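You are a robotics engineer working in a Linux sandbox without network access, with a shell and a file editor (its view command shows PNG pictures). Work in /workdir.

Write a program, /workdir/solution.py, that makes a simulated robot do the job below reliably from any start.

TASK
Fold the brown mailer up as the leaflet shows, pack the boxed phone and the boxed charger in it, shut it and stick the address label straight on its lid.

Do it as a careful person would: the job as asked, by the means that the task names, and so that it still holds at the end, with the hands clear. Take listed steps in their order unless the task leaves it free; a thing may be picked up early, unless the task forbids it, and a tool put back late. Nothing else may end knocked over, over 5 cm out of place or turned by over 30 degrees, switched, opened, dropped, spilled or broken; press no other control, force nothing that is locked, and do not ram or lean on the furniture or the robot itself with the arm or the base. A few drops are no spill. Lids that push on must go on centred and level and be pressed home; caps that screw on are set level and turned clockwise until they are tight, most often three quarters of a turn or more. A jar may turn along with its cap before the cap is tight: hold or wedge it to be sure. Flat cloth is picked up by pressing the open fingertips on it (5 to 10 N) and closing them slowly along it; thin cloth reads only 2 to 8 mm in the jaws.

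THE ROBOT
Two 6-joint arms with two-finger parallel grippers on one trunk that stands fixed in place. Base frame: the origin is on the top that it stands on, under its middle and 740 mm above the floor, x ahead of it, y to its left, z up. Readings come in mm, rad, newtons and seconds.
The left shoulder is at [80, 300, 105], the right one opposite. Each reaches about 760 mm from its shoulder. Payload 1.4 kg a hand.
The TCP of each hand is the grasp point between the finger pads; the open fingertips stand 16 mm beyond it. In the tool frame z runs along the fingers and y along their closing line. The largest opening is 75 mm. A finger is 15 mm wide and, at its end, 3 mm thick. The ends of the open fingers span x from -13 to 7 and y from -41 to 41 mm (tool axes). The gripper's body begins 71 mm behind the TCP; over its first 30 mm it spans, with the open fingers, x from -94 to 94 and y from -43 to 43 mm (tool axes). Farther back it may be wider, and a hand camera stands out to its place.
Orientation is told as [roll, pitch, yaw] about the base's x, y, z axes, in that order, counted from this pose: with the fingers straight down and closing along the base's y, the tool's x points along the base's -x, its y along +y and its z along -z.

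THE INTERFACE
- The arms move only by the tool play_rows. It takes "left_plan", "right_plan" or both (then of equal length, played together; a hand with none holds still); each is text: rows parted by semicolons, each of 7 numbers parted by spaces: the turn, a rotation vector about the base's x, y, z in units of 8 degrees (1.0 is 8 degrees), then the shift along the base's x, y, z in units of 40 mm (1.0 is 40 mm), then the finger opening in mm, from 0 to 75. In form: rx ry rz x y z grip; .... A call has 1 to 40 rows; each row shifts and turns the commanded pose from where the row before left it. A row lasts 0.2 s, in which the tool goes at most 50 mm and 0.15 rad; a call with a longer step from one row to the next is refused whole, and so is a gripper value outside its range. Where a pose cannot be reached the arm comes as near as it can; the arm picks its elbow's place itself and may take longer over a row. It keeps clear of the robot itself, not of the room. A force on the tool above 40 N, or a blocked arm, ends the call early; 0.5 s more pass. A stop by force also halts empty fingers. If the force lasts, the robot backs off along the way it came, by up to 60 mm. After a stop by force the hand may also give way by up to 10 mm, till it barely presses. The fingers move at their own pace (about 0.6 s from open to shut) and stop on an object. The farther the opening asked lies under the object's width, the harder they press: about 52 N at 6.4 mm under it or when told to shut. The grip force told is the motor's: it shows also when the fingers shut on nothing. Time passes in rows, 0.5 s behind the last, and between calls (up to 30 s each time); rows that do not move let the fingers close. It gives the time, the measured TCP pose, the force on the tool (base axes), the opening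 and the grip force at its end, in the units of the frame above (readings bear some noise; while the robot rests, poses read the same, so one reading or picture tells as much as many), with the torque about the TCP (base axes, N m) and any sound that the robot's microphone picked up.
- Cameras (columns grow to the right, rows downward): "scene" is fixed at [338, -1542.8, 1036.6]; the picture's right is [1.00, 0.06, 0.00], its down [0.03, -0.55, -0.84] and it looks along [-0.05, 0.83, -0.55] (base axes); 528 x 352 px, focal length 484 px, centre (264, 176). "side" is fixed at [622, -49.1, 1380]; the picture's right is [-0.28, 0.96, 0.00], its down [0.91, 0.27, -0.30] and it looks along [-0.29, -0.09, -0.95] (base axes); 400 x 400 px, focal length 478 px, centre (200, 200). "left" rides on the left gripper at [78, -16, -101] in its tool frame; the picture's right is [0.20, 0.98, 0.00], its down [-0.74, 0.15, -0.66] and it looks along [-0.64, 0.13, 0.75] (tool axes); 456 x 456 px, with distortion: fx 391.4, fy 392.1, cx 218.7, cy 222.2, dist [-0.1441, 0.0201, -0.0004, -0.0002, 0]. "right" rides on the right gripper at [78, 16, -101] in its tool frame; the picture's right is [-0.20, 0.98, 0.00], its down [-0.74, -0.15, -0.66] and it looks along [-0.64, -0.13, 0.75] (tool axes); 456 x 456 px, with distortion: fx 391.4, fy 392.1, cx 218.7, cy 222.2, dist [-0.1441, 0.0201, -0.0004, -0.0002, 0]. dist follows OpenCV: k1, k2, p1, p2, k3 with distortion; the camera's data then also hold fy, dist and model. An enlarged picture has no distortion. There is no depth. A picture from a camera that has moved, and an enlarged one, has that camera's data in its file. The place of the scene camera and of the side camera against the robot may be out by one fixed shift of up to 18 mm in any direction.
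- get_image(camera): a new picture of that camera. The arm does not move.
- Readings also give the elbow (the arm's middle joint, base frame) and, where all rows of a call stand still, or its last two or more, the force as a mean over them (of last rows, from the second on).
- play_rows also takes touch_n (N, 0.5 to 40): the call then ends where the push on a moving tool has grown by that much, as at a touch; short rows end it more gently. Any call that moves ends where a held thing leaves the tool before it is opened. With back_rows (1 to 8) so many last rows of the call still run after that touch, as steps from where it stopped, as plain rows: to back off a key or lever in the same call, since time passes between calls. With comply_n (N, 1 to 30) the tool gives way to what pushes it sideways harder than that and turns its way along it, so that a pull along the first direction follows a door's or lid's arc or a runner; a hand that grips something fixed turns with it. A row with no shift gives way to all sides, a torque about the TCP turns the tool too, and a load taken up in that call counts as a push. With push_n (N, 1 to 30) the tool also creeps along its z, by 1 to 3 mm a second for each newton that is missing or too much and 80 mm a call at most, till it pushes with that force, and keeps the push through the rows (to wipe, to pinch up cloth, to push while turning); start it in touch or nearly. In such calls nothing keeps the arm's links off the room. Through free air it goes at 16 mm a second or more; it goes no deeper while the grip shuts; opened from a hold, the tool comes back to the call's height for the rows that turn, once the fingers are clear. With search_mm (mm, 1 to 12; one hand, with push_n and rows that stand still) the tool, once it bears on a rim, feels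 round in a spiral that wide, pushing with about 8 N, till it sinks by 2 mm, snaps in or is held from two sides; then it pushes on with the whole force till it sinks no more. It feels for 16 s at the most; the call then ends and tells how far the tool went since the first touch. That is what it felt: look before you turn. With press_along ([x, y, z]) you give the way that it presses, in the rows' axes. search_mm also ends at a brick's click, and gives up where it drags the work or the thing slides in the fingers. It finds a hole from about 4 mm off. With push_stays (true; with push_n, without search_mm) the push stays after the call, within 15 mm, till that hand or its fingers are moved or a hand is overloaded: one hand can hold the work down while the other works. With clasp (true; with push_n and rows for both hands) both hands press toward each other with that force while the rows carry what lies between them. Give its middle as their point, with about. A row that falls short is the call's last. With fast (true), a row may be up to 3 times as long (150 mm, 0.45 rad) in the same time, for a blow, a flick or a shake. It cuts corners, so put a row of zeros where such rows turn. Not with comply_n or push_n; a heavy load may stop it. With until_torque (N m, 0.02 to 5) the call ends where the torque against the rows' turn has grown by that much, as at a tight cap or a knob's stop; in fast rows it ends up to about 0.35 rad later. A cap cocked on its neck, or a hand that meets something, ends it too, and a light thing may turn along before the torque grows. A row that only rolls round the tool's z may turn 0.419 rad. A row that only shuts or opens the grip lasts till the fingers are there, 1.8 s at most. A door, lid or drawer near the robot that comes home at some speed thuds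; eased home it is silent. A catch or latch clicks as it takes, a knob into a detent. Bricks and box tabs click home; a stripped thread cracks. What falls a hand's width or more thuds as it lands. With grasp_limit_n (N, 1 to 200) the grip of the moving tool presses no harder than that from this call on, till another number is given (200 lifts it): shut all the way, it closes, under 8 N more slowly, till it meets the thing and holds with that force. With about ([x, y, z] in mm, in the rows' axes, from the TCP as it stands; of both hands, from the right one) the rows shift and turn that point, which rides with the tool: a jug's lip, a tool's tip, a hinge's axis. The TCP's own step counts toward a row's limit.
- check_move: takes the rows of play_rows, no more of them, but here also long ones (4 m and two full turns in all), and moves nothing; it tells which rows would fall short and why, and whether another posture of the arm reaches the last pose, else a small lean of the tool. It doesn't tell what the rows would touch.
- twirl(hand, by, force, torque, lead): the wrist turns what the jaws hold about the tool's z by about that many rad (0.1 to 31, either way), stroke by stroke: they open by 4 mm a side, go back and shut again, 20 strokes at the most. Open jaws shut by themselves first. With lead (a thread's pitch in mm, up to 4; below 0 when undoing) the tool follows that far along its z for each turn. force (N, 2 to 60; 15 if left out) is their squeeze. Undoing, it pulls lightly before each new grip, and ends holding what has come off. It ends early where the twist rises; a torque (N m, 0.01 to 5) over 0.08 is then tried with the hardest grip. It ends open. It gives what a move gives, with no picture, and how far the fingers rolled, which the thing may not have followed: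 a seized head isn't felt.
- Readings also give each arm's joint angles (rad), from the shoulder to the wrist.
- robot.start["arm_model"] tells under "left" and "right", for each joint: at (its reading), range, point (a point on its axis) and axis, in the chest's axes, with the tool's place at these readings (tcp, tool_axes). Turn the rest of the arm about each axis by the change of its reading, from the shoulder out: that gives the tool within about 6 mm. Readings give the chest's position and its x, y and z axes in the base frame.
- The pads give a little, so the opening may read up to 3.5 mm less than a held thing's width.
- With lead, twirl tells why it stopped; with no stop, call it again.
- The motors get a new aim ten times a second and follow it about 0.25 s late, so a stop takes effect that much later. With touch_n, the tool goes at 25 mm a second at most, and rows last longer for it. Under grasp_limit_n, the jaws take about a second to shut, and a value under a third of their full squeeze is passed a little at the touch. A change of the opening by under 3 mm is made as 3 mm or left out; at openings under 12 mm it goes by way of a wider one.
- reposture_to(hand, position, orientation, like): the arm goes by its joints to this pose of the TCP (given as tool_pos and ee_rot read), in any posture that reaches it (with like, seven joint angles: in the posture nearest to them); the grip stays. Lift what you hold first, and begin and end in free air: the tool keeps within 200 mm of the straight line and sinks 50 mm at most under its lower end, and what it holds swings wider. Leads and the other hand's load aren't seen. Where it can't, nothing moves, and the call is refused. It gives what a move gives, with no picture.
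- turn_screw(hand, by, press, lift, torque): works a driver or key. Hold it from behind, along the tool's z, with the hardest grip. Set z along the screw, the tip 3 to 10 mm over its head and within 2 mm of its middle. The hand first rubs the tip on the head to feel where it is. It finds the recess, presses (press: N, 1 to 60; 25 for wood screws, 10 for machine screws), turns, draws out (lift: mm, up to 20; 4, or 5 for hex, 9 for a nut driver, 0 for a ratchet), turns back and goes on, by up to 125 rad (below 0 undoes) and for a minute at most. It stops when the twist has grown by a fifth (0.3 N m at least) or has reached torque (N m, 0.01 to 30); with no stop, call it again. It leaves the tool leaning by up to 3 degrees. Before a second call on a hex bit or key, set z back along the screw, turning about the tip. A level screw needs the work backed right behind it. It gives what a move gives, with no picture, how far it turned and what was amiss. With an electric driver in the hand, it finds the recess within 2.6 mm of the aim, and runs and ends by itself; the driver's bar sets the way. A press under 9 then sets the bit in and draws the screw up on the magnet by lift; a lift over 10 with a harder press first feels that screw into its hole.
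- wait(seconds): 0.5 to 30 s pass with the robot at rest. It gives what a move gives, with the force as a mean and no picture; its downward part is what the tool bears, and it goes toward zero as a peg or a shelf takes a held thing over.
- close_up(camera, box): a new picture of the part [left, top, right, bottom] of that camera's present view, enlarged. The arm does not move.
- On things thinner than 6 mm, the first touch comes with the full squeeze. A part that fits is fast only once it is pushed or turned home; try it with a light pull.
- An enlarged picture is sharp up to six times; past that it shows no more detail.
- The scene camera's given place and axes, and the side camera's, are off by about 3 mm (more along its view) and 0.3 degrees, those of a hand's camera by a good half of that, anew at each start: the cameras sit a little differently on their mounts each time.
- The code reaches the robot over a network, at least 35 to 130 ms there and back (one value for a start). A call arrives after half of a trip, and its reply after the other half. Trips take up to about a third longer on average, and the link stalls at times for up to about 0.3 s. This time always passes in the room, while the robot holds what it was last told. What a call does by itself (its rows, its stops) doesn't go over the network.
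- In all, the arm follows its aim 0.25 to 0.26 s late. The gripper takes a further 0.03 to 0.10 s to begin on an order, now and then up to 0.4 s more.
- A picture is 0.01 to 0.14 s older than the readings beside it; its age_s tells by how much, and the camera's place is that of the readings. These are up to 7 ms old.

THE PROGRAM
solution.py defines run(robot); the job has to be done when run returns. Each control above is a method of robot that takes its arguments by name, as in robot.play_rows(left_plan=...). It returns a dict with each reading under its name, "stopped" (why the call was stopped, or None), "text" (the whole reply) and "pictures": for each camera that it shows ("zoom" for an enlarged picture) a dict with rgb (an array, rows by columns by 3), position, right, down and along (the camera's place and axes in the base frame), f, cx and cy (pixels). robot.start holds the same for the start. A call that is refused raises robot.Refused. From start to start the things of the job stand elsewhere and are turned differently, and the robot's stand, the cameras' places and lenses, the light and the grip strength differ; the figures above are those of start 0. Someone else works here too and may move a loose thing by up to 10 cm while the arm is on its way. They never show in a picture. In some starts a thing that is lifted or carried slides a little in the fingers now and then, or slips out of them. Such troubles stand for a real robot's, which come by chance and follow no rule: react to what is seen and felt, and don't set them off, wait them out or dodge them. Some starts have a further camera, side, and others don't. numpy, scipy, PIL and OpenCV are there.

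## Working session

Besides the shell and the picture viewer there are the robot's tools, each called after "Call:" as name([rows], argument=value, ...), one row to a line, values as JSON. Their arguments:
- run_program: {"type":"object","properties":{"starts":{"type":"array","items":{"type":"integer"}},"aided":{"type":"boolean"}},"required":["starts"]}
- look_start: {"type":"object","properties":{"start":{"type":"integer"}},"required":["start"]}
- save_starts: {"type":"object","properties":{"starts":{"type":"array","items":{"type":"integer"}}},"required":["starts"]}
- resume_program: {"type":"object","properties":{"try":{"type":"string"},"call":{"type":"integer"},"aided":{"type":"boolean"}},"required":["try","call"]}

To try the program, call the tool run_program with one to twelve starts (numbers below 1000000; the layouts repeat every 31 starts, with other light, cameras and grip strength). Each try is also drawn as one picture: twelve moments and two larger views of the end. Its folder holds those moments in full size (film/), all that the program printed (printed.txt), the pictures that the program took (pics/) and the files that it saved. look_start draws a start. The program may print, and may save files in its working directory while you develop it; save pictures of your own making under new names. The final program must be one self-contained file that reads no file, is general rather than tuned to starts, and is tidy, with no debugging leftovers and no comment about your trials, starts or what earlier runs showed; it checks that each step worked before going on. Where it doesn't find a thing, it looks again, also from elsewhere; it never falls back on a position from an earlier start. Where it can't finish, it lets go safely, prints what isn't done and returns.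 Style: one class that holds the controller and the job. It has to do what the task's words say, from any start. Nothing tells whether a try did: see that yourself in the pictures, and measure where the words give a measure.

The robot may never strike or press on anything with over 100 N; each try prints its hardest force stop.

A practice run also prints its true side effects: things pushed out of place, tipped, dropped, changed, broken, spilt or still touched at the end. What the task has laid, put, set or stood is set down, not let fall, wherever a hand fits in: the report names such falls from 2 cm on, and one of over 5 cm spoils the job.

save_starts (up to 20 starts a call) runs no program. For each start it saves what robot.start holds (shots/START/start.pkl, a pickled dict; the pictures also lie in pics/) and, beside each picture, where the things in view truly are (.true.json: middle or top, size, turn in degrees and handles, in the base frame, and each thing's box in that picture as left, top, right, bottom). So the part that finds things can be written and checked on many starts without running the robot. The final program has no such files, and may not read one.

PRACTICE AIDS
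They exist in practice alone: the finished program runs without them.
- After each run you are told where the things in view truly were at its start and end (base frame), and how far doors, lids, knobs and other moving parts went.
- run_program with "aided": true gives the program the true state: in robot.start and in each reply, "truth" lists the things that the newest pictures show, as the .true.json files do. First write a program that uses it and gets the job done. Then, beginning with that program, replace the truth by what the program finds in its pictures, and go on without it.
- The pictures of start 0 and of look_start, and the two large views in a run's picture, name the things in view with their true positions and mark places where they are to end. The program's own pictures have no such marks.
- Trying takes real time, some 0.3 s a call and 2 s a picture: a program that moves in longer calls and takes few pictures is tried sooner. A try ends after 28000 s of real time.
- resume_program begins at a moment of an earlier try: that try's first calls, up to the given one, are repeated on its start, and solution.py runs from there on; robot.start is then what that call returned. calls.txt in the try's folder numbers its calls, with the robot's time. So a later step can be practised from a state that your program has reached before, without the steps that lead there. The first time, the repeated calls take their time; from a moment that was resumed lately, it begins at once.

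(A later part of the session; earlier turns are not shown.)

```bash
cd /workdir && wc -l src/*.py && cat src/g_fold.py
```

```text
   351 src/a_head.py
   218 src/b_arm.py
   122 src/c_plan.py
   193 src/d_see.py
   178 src/e_find.py
   143 src/e_look.py
   283 src/f_place.py
   185 src/g_fold.py
   233 src/h_job.py
   146 src/z_dev.py
  2052 total

    # ---------------------------------------------------------------- folding

    def riding(self, name, folds, place, axes, give, **more):
        """A stop that is given in the flat blank's frame and rides with a panel."""
        panel = panel_poses({**self.folds, **folds})[name]
        return stop(apply(panel, place), panel[:3, :3] @ axes, give, folds, **more)

    def bear(self, end, task):
        """Press a leaning wall nearly flat and keep it there, so that it springs back to upright."""
        for _ in range(14):
            force = rotate(inverse(self.box), self.force(task.hand))
            tip = apply(inverse(self.box), self.tip(task.hand)) + GIVE_PER_N * force
            angle = bearing(vec(end * tip[0] - 66.4, tip[2] - CARD / 2))
            if angle > 153 or norm(force) > 34:
                break
            along, across = vec(end * cos(angle), 0, sin(angle)), vec(-end * sin(angle), 0, cos(angle))
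            ahead = min(7, 160 - angle) * across + np.clip(force @ along / 2, -4, 4) * along
            if not self.nudge(task.hand, rotate(self.box, ahead), step=4):
                break
        self.wait(10)

    def front_ways(self):
        """Hook a fingertip under the front wall, where it hangs over the table's edge, and raise it."""
        for side, y in product(SIDES, (-80, -45, 45, 80)):
            def at(place, angle):
                return stop(place, tool_axes(180, 0.3 * angle - 35, side * (45 - 0.1 * angle)), (10, 10, 10),
                            {'front': angle}, point=(6, 0, 16))
            stops = [at(place, 0) for place in ((160, y, 30), (150, y, -15), (116, y, -15))]
            stops += [at(wall_point(1, a, 48, y) - (14 * sin(a), 0, 1.5), a) for a in range(0, 121, 20)]
            stops[-1].then = self.pause(2)
            stops += [at(wall_point(1, 80, 60, y, 12), 68), at(wall_point(1, 70, 85, y, 25), 68)]
            yield way(stops, FRONT, brace((-20, y / 2, 7), (25, 60)), abs(y) / 60, {'front': 62})

    def back_ways(self):
        """Hook a fingertip under the flap, where it hangs over the table's edge, and raise lid and back wall as one.

        A lid that has given way at its own crease stands clear, and the fingertip goes under the wall itself.
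        """
        radius, aside = (224, 57) if self.folds['lid'] < 35 else (44, 82)
        for side, lean in product(SIDES, (0, 15, 30)):
            def at(place, angle):
                return stop(place, pitched_axes(side, lean, -56), (10, 10, 10), {'back': angle})
            y = -side * aside
            stops = [at((-66.4 - radius - out, y, z), 0) for out, z in ((58, 28), (48, -15), (0, -15))]
            stops += [at(wall_point(-1, a, radius, y, 2), a) for a in range(5, 111, 15)]
            stops[-1].then = self.pause(3)
            stops += [at(wall_point(-1, 85, radius, y, 5), 85), at(wall_point(-1, 65, radius + 10, y, 40), 62)]
            yield way(stops, BACK, LID_BRACE, lean / 20, {'back': 62})

    def crease_ways(self, end):
        """Fold a raised wall far over from its outer face."""
        name, radius = WALLS[end], 55 - 5 * end
        for side, lean, y in product(SIDES, (0, 20), (-25, 25)):
            def at(angle, behind, fold=90):
                return stop(wall_point(end, angle, radius, y, behind), pitched_axes(side, lean, 52 * end), (10, 12, 12),
                            {name: min(angle, fold)})
            start = self.folds[name]
            stops = [at(start + 10, 45, start), *[at(angle, -2) for angle in np.linspace(start, 135, 5)]]
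            stops[-1].then, stops[-1].folds[name] = partial(self.bear, end), 120 + 30 * end
            stops += [at(130, 2), at(105, 2), at(80, 2), at(80, 30)]
            touched, hold = (FRONT, brace((-22, y, 7), (8, 30))) if end > 0 else (BACK, LID_BRACE)
            yield way(stops, touched, hold, lean / 20, dict(zip(touched, (92, -38, -38, -28))))

    def ear_ways(self, end, side):
        """Push an ear round from its outer face, far beyond square."""
        name = (WALLS[end] + ' ear', side)
        start = min(0, self.folds[name])

        def at(angle, radius=50, height=None, behind=4, fold=None, **more):
            height = height or np.interp(angle, (60, 130), (16, 24))
            place = apply(panel_poses({WALLS[end]: 90, name: angle})[name],
                          (end * (66.4 + height), side * (104.8 + radius), -behind))
            return stop(place, rolled_axes(20, side * np.interp(fold or angle, (60, 130), (52, 25))), (10, 15, 20), **more)

        stops = [at(start, 60, 70, 32), at(start, behind=28), *map(at, np.linspace(start, 150, 8)[:-1]),
                 at(150, firm=15, then=self.pause(10)), at(125), at(100), at(80, 50, 75, fold=130)]
        yield way(stops, [name], brace((10, -40 * side, 7), (20, 30)), result={name: 90})

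    def side_ways(self, side):
        """Raise a side from beyond the table's edge, and roll its inner wall down with one finger on each wall."""
        walls = [(part, side) for part in ('outer', 'rim', 'inner')]

        def at(x, y, z, roll=54, **more):
            return stop((x, side * y, z), rolled_axes(25, side * roll), (0, 12 + roll / 7, 0), **more)

        def around(inner, outer, **more):
            return astride(*[vec(15, side * y, z) for y, z in (inner, outer)], rolled_axes(25, 0), **more)

        stops = [at(end * x, 94, z) for end in SIDES for x, z in ((54, 82), (52, 53), (28, 51), (26, 82))]
        stops += [at(-42, 265, 30), at(-42, 260, -12), at(-42, 212, -12)]
        stops += [at(min(15, 1.2 * a - 42), 108.2 + 103 * cos(a) - 14 * sin(a) * (a < 60), 1.5 + 103 * sin(a))
                  for a in (10, 30, 50, 70, 88)]
        if self.folds['outer', side] > 25:
            stops = [around((130, 135), (180, 80)), around((100, 115), (150, 60))]
        stops += [around(*pair, firm=15) for pair in (
            ((84, 94), (124, 54)), ((72, 78), (115, 44)), ((69, 62), (112, 40)), ((73, 48), (112, 35)),
            ((80, 34), (112, 28)), ((84, 15), (112, 14)))]
        stops += [at(15, 103, 21, 0, opening=17, firm=1), at(15, 105.5, 29, 0, opening=8, firm=1),
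                  at(15, 105, 34, 0, opening=24, firm=1, then=self.latch), at(15, 105, 95, 0, opening=30)]
        yield way(stops, walls + [('front ear', side), ('back ear', side)], brace((10, -40 * side, 7), (20, 30)),
                  result=dict(zip(walls, (90, 81, 99))))

    def roll(self, side, task):
        self.heard = ''
        self.follow(task)
        if 'click' in self.heard:
            latched = {**dict.fromkeys((*task.way.skip, *WALLS.values()), 90), **task.way.result}
            self.folds.update(latched)
            self.fast.update(latched)

    def latch(self, task):
        """Stroke the double wall downward in a light grip until its tabs click."""
        hand, start = task.hand, self.aim[task.hand]
        for squeeze, lift in ((4, 0), (2, 0), (3, 4), (1, 0), (7, 4), (2, 0)):
            if 'click' in self.heard:
                break
            self.move(hand, grip=0, rest=6, grasp_limit_n=squeeze)
            self.move(hand, raised(start, lift), raised(start, -20), step=2)
            self.move(hand, grip=18, rest=2, grasp_limit_n=200)
            self.move(hand, start, step=6)

    def flap_ways(self):
        """Pinch the flap from its end and turn it far over."""
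        start, lid = self.folds['flap'], self.folds['lid']
        for side, slant in product(SIDES, (65, 50)):
            axes = axes_along(vec(cos(slant), -side * sin(slant), 0), vec(sin(slant), side * cos(slant), 0))

            def at(angle, opening=0, back=0, then=None):
                return self.riding('flap', {'flap': angle, 'lid': lid - angle / 10},
                                   (-273, 45 * side, 1.5) - back * axes[:, 2], axes,
                                   (10, 15, 10) if back else (0, 5, 0), opening=opening, then=then)
            stops = [at(start, 36, 70), at(start, 36), *map(at, np.linspace(start, 122, 8)[:-1]),
                     at(122, then=self.pause(10)), at(105), at(88), at(70), at(70, 30), at(70, 30, 62)]
            yield way(stops, ['flap', 'lid'], brace((20, -55 * side, 7), (10, 15)), (65 - slant) / 15, {'flap': 70})

    def wing_ways(self, side):
        """Push a wing round with one finger, and nip it nearly flat against the lid with the other behind the lid."""
        name = ('wing', side)
        for camera, slant in product(SIDES, (80, 62)):
            axes = axes_along(vec(cos(slant), -side * sin(slant), 0), camera * vec(sin(slant), side * cos(slant), 0))

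            def at(out, height, opening=60, tilt=8, sway=0, **more):
                place = (np.interp(out, (-20, 20), (-195, -168)), side * (96.4 + out), height - opening / 2)
                return self.riding('lid', {'lid': self.folds['lid'] + sway}, place, rotation((side * tilt, 0, 0)) @ axes,
                                   (6, 8, 0), opening=opening, **more)

            stops = [at(85, -22), at(40, -18), at(35, 14, sway=8, firm=12), at(24, 27, sway=8, firm=12), at(10, 37, sway=4)]
            if self.folds[name] > 45:
                stops = [at(70, 36)]
            stops += [at(-12, 37), at(-32, 28, 40, 4), at(-36, 6, 12, 0, firm=1, then=self.pause(4)),
                      at(-36, 68, 75, 6), at(25, 68, 75, 12), at(55, 68, 75, 16)]
            yield way(stops, [name, 'lid'], brace((-20, 0, 7), (20, 40)), (80 - slant) / 18, {name: 92})

    def shut_ways(self):
        """Curl the flap in between the open fingers and press the lid down, with the other hand behind the mailer.

        A lid that stands open is creased first. The fingertip then bears on the root of the flap and toward the
        lid's crease, which holds the mailer down.
        """
        start, flap = 90 - self.folds['lid'], self.folds['flap']
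        for side, lean in product(SIDES, (0, 14, 28)):
            def over(rise, above=2, short=8, then=None):
                pitch = np.interp(rise, (20, 110), (-5, -20))
                place = flap_point(rise, flap, 14, above, short) - 14 * vec(cos(pitch), 0, -sin(pitch))
                return stop(place, pitched_axes(side, lean, pitch), (8, 15, 15), {'lid': 90 - rise}, 28, then=then)

            def around(rise, curl=120, above=0, slope=None, opening=None, **more):
                first = lid_point(rise, 32, 1.5 + above)
                span = flap_point(rise, curl, 36) - first
                if slope is not None:
                    span = (opening or norm(span)) * vec(cos(slope), 0, sin(slope))
                return astride(first, first + span, pitched_axes(side, lean, 0), folds={'lid': 90 - rise}, **more)

            crease = [over(start, 30, 0), *map(over, np.linspace(start, 14, 8)[:-1]), over(14, then=self.pause(6)),
                      over(26), over(40), over(52, 25)] if start > 65 else []
            rest = 51 if crease else start
            stops = [*crease, around(rest, above=25, slope=rest - 48, opening=75)]
            stops += [around(rise, curl, firm=25) for rise, curl in ((38, flap), (37, 92), (34, 120), (26, 120), (19, 120))]
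            stops += [around(17, slope=-15, firm=1), around(10, slope=5, firm=25),
                      around(1, slope=5, firm=25, then=lambda task: self.press(task.hand, 8, 6)),
                      around(1, above=40, slope=5)]
            hold = brace((-70, 0, 36), (0, 40), pitched_axes(*grid(SIDES, (0, 20, 35), [-35]).T), 0, ['back'], len(crease))
            yield way(stops, ['front', *LID], hold, lean / 12, {'lid': 39} if crease else {'lid': 90, 'flap': 90},
                      until=len(crease) or None)
```

```bash
cd /workdir && cat dev/l0.py dev/l1.py && cat src/a_head.py
```

```text
PEEK=0; TRIES=6
def st(c,h,tag=''):
    c.zoom('side',c.mailer_points()[::6]); B,F=true_state(c.truth,c.box); s=c.side
    o,r,i=[F[p,s] for p in('outer','rim','inner')]; R=B[:3,:3].T
    ty=108.2+63*cos(o)+6.8*cos(o+r)+63.5*cos(o+r+i); tz=1.5+63*sin(o)+6.8*sin(o+r)+63.5*sin(o+r+i)
    c.log(f"""{tag} {apply(inverse(B),c.tip(h))[1:].round()} F{(R@c.force(h))[1:].round()} w{c.opening(h):.1f} g{c.reading[h+"_grip_force"]:.0f} {o:.0f}/{r:.1f}/{i:.1f} tab {ty:.1f} {tz:.1f}""",'CLICK'*('click' in c.heard))
    if 'click' in c.heard: raise KeyboardInterrupt
def setup(c,h,side):
    c.side=side; c.heard=''; c.anchor(*HANDS); c.grip[OTHER[h]]=0; c.grip[h]=24
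    start=c.aim[h]; z0=apply(inverse(c.box),c.tip(h))[2]
    return lambda z,roll=0,y=0: turn(rotate(c.box,vec(side*roll,0,0)),apply(raised(start,z-z0),TIP)+rotate(c.box,vec(0,side*y,0)))@shift(rotate(c.box,vec(0,side*y,0)))@raised(start,z-z0)
def go(c,h,pairs,firm=15):
    for inner,outer in pairs:
        a=astride(*[vec(15,c.side*y,z) for y,z in (inner,outer)],rolled_axes(25,0))
        c.strain(h,c.box@tip_pose(a.axes,a.place),firm,[a.opening]); st(c,h,f'{inner}{outer}'.replace(' ',''))
def to(c,h,y,z,w,firm=1):
    c.strain(h,c.box@tip_pose(rolled_axes(25,0),vec(15,c.side*y,z)),firm,[w]); st(c,h,f'to {y} {z} {w}')
PEEK=0; TRIES=6
def st(c,h,tag=''):
    c.zoom('side',c.mailer_points()[::6]); B,F=true_state(c.truth,c.box); s=c.side
    o,r,i=[F[p,s] for p in('outer','rim','inner')]; R=B[:3,:3].T
    ty=108.2+63*cos(o)+6.8*cos(o+r)+63.5*cos(o+r+i); tz=1.5+63*sin(o)+6.8*sin(o+r)+63.5*sin(o+r+i)
    c.log(f"""{tag} {apply(inverse(B),c.tip(h))[1:].round()} F{(R@c.force(h))[1:].round()} w{c.opening(h):.1f} g{c.reading[h+"_grip_force"]:.0f} {o:.0f}/{r:.1f}/{i:.1f} tab {ty:.1f} {tz:.1f}""",'CLICK'*('click' in c.heard))
    if 'click' in c.heard: raise KeyboardInterrupt
def setup(c,h,side):
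    c.side=side; c.heard=''; c.anchor(*HANDS); c.grip[OTHER[h]]=0; c.grip[h]=24
    start=c.aim[h]; z0=apply(inverse(c.box),c.tip(h))[2]
    return lambda z,roll=0,y=0: turn(rotate(c.box,vec(side*roll,0,0)),apply(raised(start,z-z0),TIP)+rotate(c.box,vec(0,side*y,0)))@shift(rotate(c.box,vec(0,side*y,0)))@raised(start,z-z0)
def go(c,h,pairs,firm=15):
    for inner,outer in pairs:
        a=astride(*[vec(15,c.side*y,z) for y,z in (inner,outer)],rolled_axes(25,0))
        c.strain(h,c.box@tip_pose(a.axes,a.place),firm,[a.opening]); st(c,h,f'{inner}{outer}'.replace(' ',''))
def to(c,h,y,z,w,firm=1):
    c.strain(h,c.box@tip_pose(rolled_axes(25,0),vec(15,c.side*y,z)),firm,[w]); st(c,h,f'to {y} {z} {w}')
def cycle(c,h,push):
    G=lambda z,roll: c.box@tip_pose(rolled_axes(25,roll),vec(15,-105.5,z))
    go(c,h,[((94,57),(110,46)),((95,51),(110,43))])
    c.move(h,rest=25,push_n=push,press_along=[0,0,-1]); st(c,h,'push')
    go(c,h,[((88,30),(111,28))],5)
    c.strain(h,G(28,5),1,[24])
    c.move(h,G(18,5),grip=0,step=2); st(c,h,'hard')
    c.move(h,grip=0,rest=4,grasp_limit_n=6); st(c,h,'6N')
    c.move(h,G(8,5),step=2); st(c,h,'dn')
    c.move(h,grip=24,rest=2,grasp_limit_n=200); st(c,h,'open')
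    go(c,h,[((88,50),(111,44)),((91,66),(111,50))],5)
def exp(c):
    h='left'; P=setup(c,h,-1)
    c.move(h,grip=0,rest=3); st(c,h,'ruin'); c.move(h,grip=24,rest=2)
    go(c,h,[((88,50),(111,44)),((91,66),(111,50))],5)
    cycle(c,h,22); cycle(c,h,26); cycle(c,h,29)
"""Folds a roll-end mailer, packs a phone and a charger in it, shuts it and labels it.

Lengths are in mm and angles in degrees; joint angles alone are in radians. Poses are 4 x 4 matrices, and most
functions also take arrays of them. The mailer's frame has its origin under the middle of its floor, X toward the
front wall and Z up. A side of the mailer is named by the sign of its Y.
"""
import re
from contextlib import suppress
from functools import partial
from itertools import groupby, product
from types import SimpleNamespace as Record

import cv2
import numpy as np
from scipy.optimize import least_squares
from scipy.sparse import csr_matrix
from scipy.sparse.csgraph import dijkstra
from scipy.spatial import cKDTree
from scipy.spatial.distance import cdist
from scipy.spatial.transform import Rotation

HANDS = ('left', 'right')
OTHER = {'left': 'right', 'right': 'left'}
OUTWARD = {'left': 1, 'right': -1}
SIDES = (1, -1)
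JOINTS = [0, 1, 3, 4, 5, 6]
TOOL_DOWN = np.diag([-1.0, 1.0, -1.0])
WORLD = np.eye(4)
TIP = np.array([-3.0, 0.0, 16.0])
SAG_PER_NM = np.array([0.0, 0.1, 0.13, 0.42, 0.55, 0.0])
BASE_LEAN = np.array([0.0, -0.85, 0.0, 4.2, 0.0, 2.4])
# How far the joints' zeros, and the turn and place of an arm's base or of a camera, may be from what the robot tells.
DOUBTS = {'joints': (0.3, 0.4, 0.6, 2.3, 1.2, 2.3), 'base': (0.1, 0.1, 0.01, 1.2, 1.2, 1.2),
          'hand camera': (0.2, 0.2, 0.2, 1.7, 1.7, 1.7), 'fixed camera': (0.3, 0.3, 0.3, 12, 12, 12)}
GIVE_PER_N = 0.3
# Costs of a way to do a step: one that is taken without a search for a better place, and one that is never taken.
GOOD, HOPELESS = 7.0, 40.0

# The hand as balls (x, y, z, radius) in the tool's frame: one shut finger, from its tip back, and the rest.
FINGER = np.array([(1, 2, 12, 4), (-2, 3, -2, 7), (0, 6, -18, 8), (-24, 5, -18, 6), (-2, 10, -36, 10),
                   (-24, 10, -36, 10), (-44, 8, -36, 8), (-6, 14, -58, 13), (-32, 14, -58, 13), (-58, 14, -60, 13),
                   (-84, 14, -64, 12)], float)
PALM = np.array([(x, y, -83, 13) for x in (-5, -31, -57, -83) for y in (-31, 31)]
                + [(-44, 0, z, 30) for z in (-100, -125, -150, -175)]
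                + [(-82, 0, -105, 17), (-5, 0, -88, 15)] + [(x, 0, -119, 10) for x in (12, 32, 52)], float)
HAND_CAMERA = (83.0, 16.0, -112.0, 18.0)

SIZES = {'phone': (135.0, 56.0, 18.0), 'charger': (80.0, 46.0, 20.0), 'feeder': (118.0, 120.0, 75.0),
         'label': (90.0, 60.0, 75.0), 'stuck label': (90.0, 60.0, 66.0)}
LABEL_ON_FEEDER, LABEL_ASIDE = 38.0, 20.0
PEEL = [(5, 0, 12), (5, 0, 27), (15, 0, 47), (35, 0, 70)]

CARD = 3.0
# Each panel: parent, a point of its crease, the axis that folds it inward, and its outline in the flat blank.
PANELS = {
    'floor': (None, None, None, [(66.4, 108.2), (-66.4, 108.2), (-66.4, -108.2), (66.4, -108.2)]),
    'front': ('floor', (66.4, 0), (0, -1), [(66.4, -105), (129.3, -105), (129.3, -11), (119, -4), (119, 4),
                                            (129.3, 11), (129.3, 105), (66.4, 105)]),
    'back': ('floor', (-66.4, 0), (0, 1), [(-66.4, 105), (-129.3, 105), (-129.3, -105), (-66.4, -105)]),
    'lid': ('back', (-129.3, 0), (0, 1), [(-129.3, 97), (-259, 97), (-259, -97), (-129.3, -97)]),
    'flap': ('lid', (-259, 0), (0, 1), [(-259, 92.5), (-296, 92.5), (-310, 86), (-315.7, 72),
                                        (-315.7, -72), (-310, -86), (-296, -92.5), (-259, -92.5)]),
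}
EAR = [(69.3, 104.8), (127, 104.8), (125, 141.7), (111.3, 167), (69.3, 167)]
INNER_END = [(60.7, 238.5), (47, 238.5), (46, 241.5), (24, 241.5), (23, 238.5)]
for sign in SIDES:
    PANELS.update({(part, sign): (parent, (0, sign * crease), (sign, 0), [(x, sign * y) for x, y in outline][::sign])
                   for part, parent, crease, outline in (
        ('front ear', 'front', 104.8, EAR),
        ('back ear', 'back', 104.8, [(-x, y) for x, y in EAR[::-1]]),
        ('wing', 'lid', 96.4, [(-132.4, 96.4), (-134, 105), (-138, 114.6), (-146, 124), (-157, 133),
                               (-186, 150.7), (-233, 150.7), (-252, 96.4)]),
        ('outer', 'floor', 108.2, [(67.9, 108.2), (67.9, 171.2), (-67.9, 171.2), (-67.9, 108.2)]),
        ('rim', ('outer', sign), 171.2, [(63.6, 171.2), (63.6, 178), (-63.6, 178), (-63.6, 171.2)]),
        ('inner', ('rim', sign), 178.0, [(63.6, 178), *INNER_END, *[(-x, y) for x, y in INNER_END[::-1]],
                                         (-63.6, 178)]))})
HINGES = list(PANELS)[1:]
RANGES = {'front': (0, 140), 'back': (0, 120), 'lid': (-60, 92), 'flap': (-60, 125), 'front ear': (-80, 140),
          'back ear': (-80, 140), 'wing': (-15, 140), 'outer': (0, 90), 'rim': (0, 99), 'inner': (0, 110)}
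LEAST, MOST = np.transpose([(-np.inf, np.inf)] * 3 + [RANGES.get(name) or RANGES[name[0]] for name in HINGES])
WALLS = {1: 'front', -1: 'back'}
LID = ['lid', 'flap', ('wing', 1), ('wing', -1)]
FRONT = ['front', ('front ear', 1), ('front ear', -1)]
BACK = ['back', ('back ear', 1), ('back ear', -1), *LID]

# Steps of colour across an edge, as weights of the logarithms of red, green and blue that make them about one.
BRIGHT = np.full(3, 1 / 3)
BROWN = np.array([1.5, -1.0, -0.5]) / 0.2
TEAL = np.array([-1.0, 1.0, 0.0]) / 0.3
BLUE = np.array([-1.0, 0.0, 1.0]) / 0.6
CREAM = BRIGHT / 0.6 + np.array([0.5, 0.5, -1.0]) / 0.25
# The top of each thing: lines with its inside to their left, and the step of colour across them.
LOOKS = {
    'phone': [([(-42, -28), (67.5, -28), (67.5, 28), (-42, 28)], BRIGHT / 0.4),
              ([(-42, 28), (-67.5, 28), (-67.5, -28), (-42, -28), (-42, 28)], TEAL)],
    'charger': [([(40, -23), (40, 23), (-40, 23), (-40, -23), (40, -23)], BLUE)],
    'label': [([(15, 30), (-45, 30), (-45, -30), (15, -30)], BRIGHT / 0.9),
              ([(25, -30), (45, -30), (45, 30), (25, 30)], BRIGHT / 0.45),
              ([(0, 60), (-97, 60), (-97, -60), (0, -60)], -BRIGHT / 0.6)],
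    'stuck label': [([(45, -30), (45, 30), (-45, 30), (-45, -30), (45, -30)], -BROWN)]}


def vec(*values):
    return np.stack(np.broadcast_arrays(*values), -1).astype(float)


def norm(vector):
    return np.linalg.norm(vector, axis=-1)


def unit(vector):
    return np.asarray(vector, float) / np.maximum(norm(vector), 1e-9)[..., None]


def sin(degrees):
    return np.sin(np.radians(degrees))


def cos(degrees):
    return np.cos(np.radians(degrees))


def wrap(degrees, period=360.0):
    return (degrees + period / 2) % period - period / 2


def bearing(vector):
    return np.degrees(np.arctan2(vector[..., 1], vector[..., 0]))


def short_of(values, least):
    return np.maximum(0, least - values)


def grid(*axes):
    """Every combination of the axes' values, one to a row."""
    return vec(*np.meshgrid(*axes, indexing='ij')).reshape(-1, len(axes))


def rotation(vector):
    """The rotation matrix of a rotation vector."""
    vector = np.radians(vector)
    return Rotation.from_rotvec(vector.reshape(-1, 3)).as_matrix().reshape(*vector.shape, 3)


def rotation_vector(matrix):
    axes = matrix[..., :3, :3]
    return np.degrees(Rotation.from_matrix(axes.reshape(-1, 3, 3)).as_rotvec()).reshape(axes.shape[:-1])


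def pose(axes, place=(0, 0, 0)):
    matrix = np.zeros(np.broadcast_shapes(np.shape(axes)[:-2], np.shape(place)[:-1]) + (4, 4))
    matrix[..., :3, :3], matrix[..., :3, 3], matrix[..., 3, 3] = axes, place, 1
    return matrix


def shift(offset):
    return pose(WORLD[:3, :3], offset)


def raised(matrix, height):
    return shift(vec(0, 0, height)) @ matrix


def rotate(matrix, vector):
    return (matrix[..., :3, :3] @ np.asarray(vector, float)[..., None])[..., 0]


def turn(vector, centre):
    """The motion that turns by a rotation vector about a point."""
    axes = rotation(vector)
    return pose(axes, centre - rotate(axes, centre))


def flat_pose(x, y, yaw):
    return pose(rotation(vec(0, 0, yaw)), vec(x, y, 0))


def yaw_of(matrix):
    return bearing(matrix[..., :2, 0])


def inverse(matrix):
    axes = np.swapaxes(matrix[..., :3, :3], -1, -2)
    return pose(axes, -rotate(axes, matrix[..., :3, 3]))


def apply(matrix, points):
    """Where each pose takes a point, or each of a row of points."""
    place = matrix[..., :3, 3] if np.ndim(points) == 1 else matrix[..., None, :3, 3]
    return np.asarray(points, float) @ np.swapaxes(matrix[..., :3, :3], -1, -2) + place


def between(first, last, part):
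    part = np.asarray(part, float)[..., None]
    axes = rotation(part * rotation_vector(last @ inverse(first))) @ first[:3, :3]
    return pose(axes, first[:3, 3] + part * (last - first)[:3, 3])


def tool_axes(camera, lean=0.0, roll=0.0):
    """Axes of a tool whose camera is at the given bearing.

    With lean the fingers point away from the camera's side, with roll they swing along their closing line.
    """
    return rotation(vec(0, 0, camera + 180)) @ rotation(vec(0, -lean, 0)) @ rotation(vec(roll, 0, 0)) @ TOOL_DOWN


def tip_pose(axes, place, point=TIP):
    """The pose of the TCP that puts a point of the tool at a place."""
    return pose(axes, place - rotate(axes, point))


def pitched_axes(side, lean, pitch):
    """Axes of a tool that closes along X with its camera to one side of the mailer, pitched to point toward -X."""
    return rotation(vec(0, pitch, 0)) @ tool_axes(90 * side, lean)


def rolled_axes(lean, roll):
    """Axes of a tool that closes along Y with its camera to the mailer's front, rolled to point toward -Y."""
    return rotation(vec(-roll, 0, 0)) @ tool_axes(0, lean)


def axes_along(fingers, camera):
    return np.array([camera, np.cross(fingers, camera), fingers]).T


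def wall_point(end, angle, radius, y, behind=0.0):
    """A point of the front or the back wall folded by an angle, or so far behind its outer face."""
    return vec(end * (66.4 + radius * cos(angle) + behind * sin(angle)), y,
               CARD / 2 + radius * sin(angle) - behind * cos(angle))


def lid_point(rise, short, above):
    """A point over the lid, so far short of its end, when it rises at an angle from the upright back wall."""
    return vec(-66.4, 0, 64.5) + rotate(rotation(vec(0, -rise, 0)), (129.7 - short, 0, above))


def flap_point(rise, curl, radius, above=CARD / 2, short=0.0):
    """A point over the flap, when that is folded by `curl` on the rising lid."""
    return lid_point(rise, short, 0) + rotate(rotation(vec(0, curl - rise, 0)), (radius, 0, above))


def backed(matrix, distance):
    return matrix @ shift((0, 0, -distance))


def panel_poses(folds):
    """The motions that take the panels from the flat blank to their folded places."""
    creases, axes = (np.array([(*PANELS[name][k], z) for name in HINGES]) for k, z in ((1, CARD / 2), (2, 0)))
    turns = np.moveaxis(turn(axes * vec(*[folds.get(name, 0.0) for name in HINGES])[..., None], creases), -3, 0)
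    poses = {'floor': np.broadcast_to(WORLD, turns[0].shape)}
    for name, fold in zip(HINGES, turns):
        poses[name] = poses[PANELS[name][0]] @ fold
    return poses


def unpack(state):
    """The pose and the folds that a row of numbers stands for."""
    return flat_pose(*state.T[:3]), dict(zip(HINGES, state.T[3:]))


def block(frame, low, high):
    """An obstacle: the pose of a cuboid's middle, with its half sizes for a last row."""
    matrix = frame @ shift(np.add(low, high) / 2)
    matrix[..., 3, :3] = np.subtract(high, low) / 2
    return matrix


def gaps(balls, blocks):
    """The distance from each ball to the nearest block, below zero within it."""
    beyond = abs((balls[..., None, :, :3] - blocks[..., None, :3, 3]) @ blocks[..., :3, :3]) - blocks[..., 3:, :3]
    x, y, z = np.moveaxis(beyond, -1, 0)
    outside = np.sqrt(np.maximum(x, 0) ** 2 + np.maximum(y, 0) ** 2 + np.maximum(z, 0) ** 2)
    return (outside + np.minimum(np.maximum(np.maximum(x, y), z), 0)).min(-2) - balls[..., 3]


def apart(balls, others):
    """How far two sets of balls are from each other; the robot wants more room between the thick parts."""
    first, second = balls[..., :3], others[:, :3]
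    squares = (first ** 2).sum(-1)[..., None] + (second ** 2).sum(-1) - 2 * first @ second.T
    radii = balls[..., 3:] + others[:, 3] + 8 + 10 * ((balls[..., 3:] > 15) & (others[:, 3] > 15))
    return (np.sqrt(np.maximum(squares, 0)) - radii).min((-1, -2))


def stop(place, axes, give=(0, 0, 0), folds=None, opening=0.0, point=TIP, firm=0.0, then=None):
    """Where a point of the tool is to be in the mailer's frame, while the mailer has these folds.

    `give` holds the turns about the tool's own axes that count as little. A `firm` stop is made slowly, with the
    command up to that far ahead of the loaded tool. `then` is called with the task once the tool is there.
    """
    return Record(place=np.array(place, float), axes=axes, give=np.array(give, float), folds=folds or {},
                  opening=opening, point=np.array(point, float), firm=firm, then=then)


def astride(first, second, axes, **more):
    """A stop with a fingertip at each of two points, to which the tool tilts from its given axes."""
    span = second - first
    tilt = np.cross(unit(span * (1, 1, 0)), (0, 0, 1)) * bearing(vec(norm(span[:2]), span[2]))
    return stop((first + second) / 2, rotation(tilt) @ axes, (0, 12, 0), opening=min(75, norm(span)), **more)


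def brace(spot, play=(20, 40), axes=None, force=21, skip=(), start=0):
    """How the other hand holds the mailer from a given stop on: within `play` of a spot, with one of some axes."""
    if axes is None:
        axes = tool_axes(*grid(range(0, 360, 30), (0, 12, 24, 36), (-14, 0, 14)).T)
    return Record(spot=vec(*spot), play=vec(*play, 0), axes=axes, force=force, skip=skip, start=start)


def way(stops, skip=(), hold=None, cost=0.0, result=None, hands=HANDS, fetch=None, until=None):
    """One way to do a step: a hand's stops, the panels that it may touch, and the folds that it should leave.

    The stops from `until` on are only planned: they must stay possible, but wait for a new look.
    """
    return Record(stops=stops, skip=skip, hold=hold, cost=cost, result=result or {}, hands=hands, fetch=fetch,
                  until=until)


def eye_of(picture):
    return pose(np.array([picture['right'], picture['down'], picture['along']]).T, picture['position'])


def require(condition, failure):
    if not condition:
        raise RuntimeError(failure)


def six_numbers(matrix):
    return np.r_[rotation_vector(matrix), matrix[:3, 3]]


def from_six(numbers):
    return pose(rotation(numbers[:3]), numbers[3:])


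def along_lines(corners, spacing):
    """Evenly spaced points on a chain of lines, and the lines' directions there."""
    corners = vec(*np.transpose(corners), 0)
    pairs = [(a + (b - a) * (k + 0.5) / count, unit(b - a)) for a, b in zip(corners, corners[1:])
             for count in [int(round(norm(b - a) / spacing))] for k in range(count)]
    return np.swapaxes(pairs, 0, 1)


def hidden(eye, rays, balls):
    """Whether each ray from an eye meets a ball."""
    distance = norm(balls[..., :3] - eye)
    width = np.where(distance > 1.5 * balls[..., 3], (balls[..., 3] + 5) / distance, 0)
    return (unit(balls[..., :3] - eye) @ unit(rays).T > np.sqrt(short_of(width ** 2, 1))[..., None]).any(-2)


# This hold stands in the rising lid's way, which bends the lid back and leaves the mailer open to the hands.
LID_BRACE = brace((33, 0, 7), (5, 30), pitched_axes(*grid(SIDES, (0, 12), [14]).T), skip=BACK)
```

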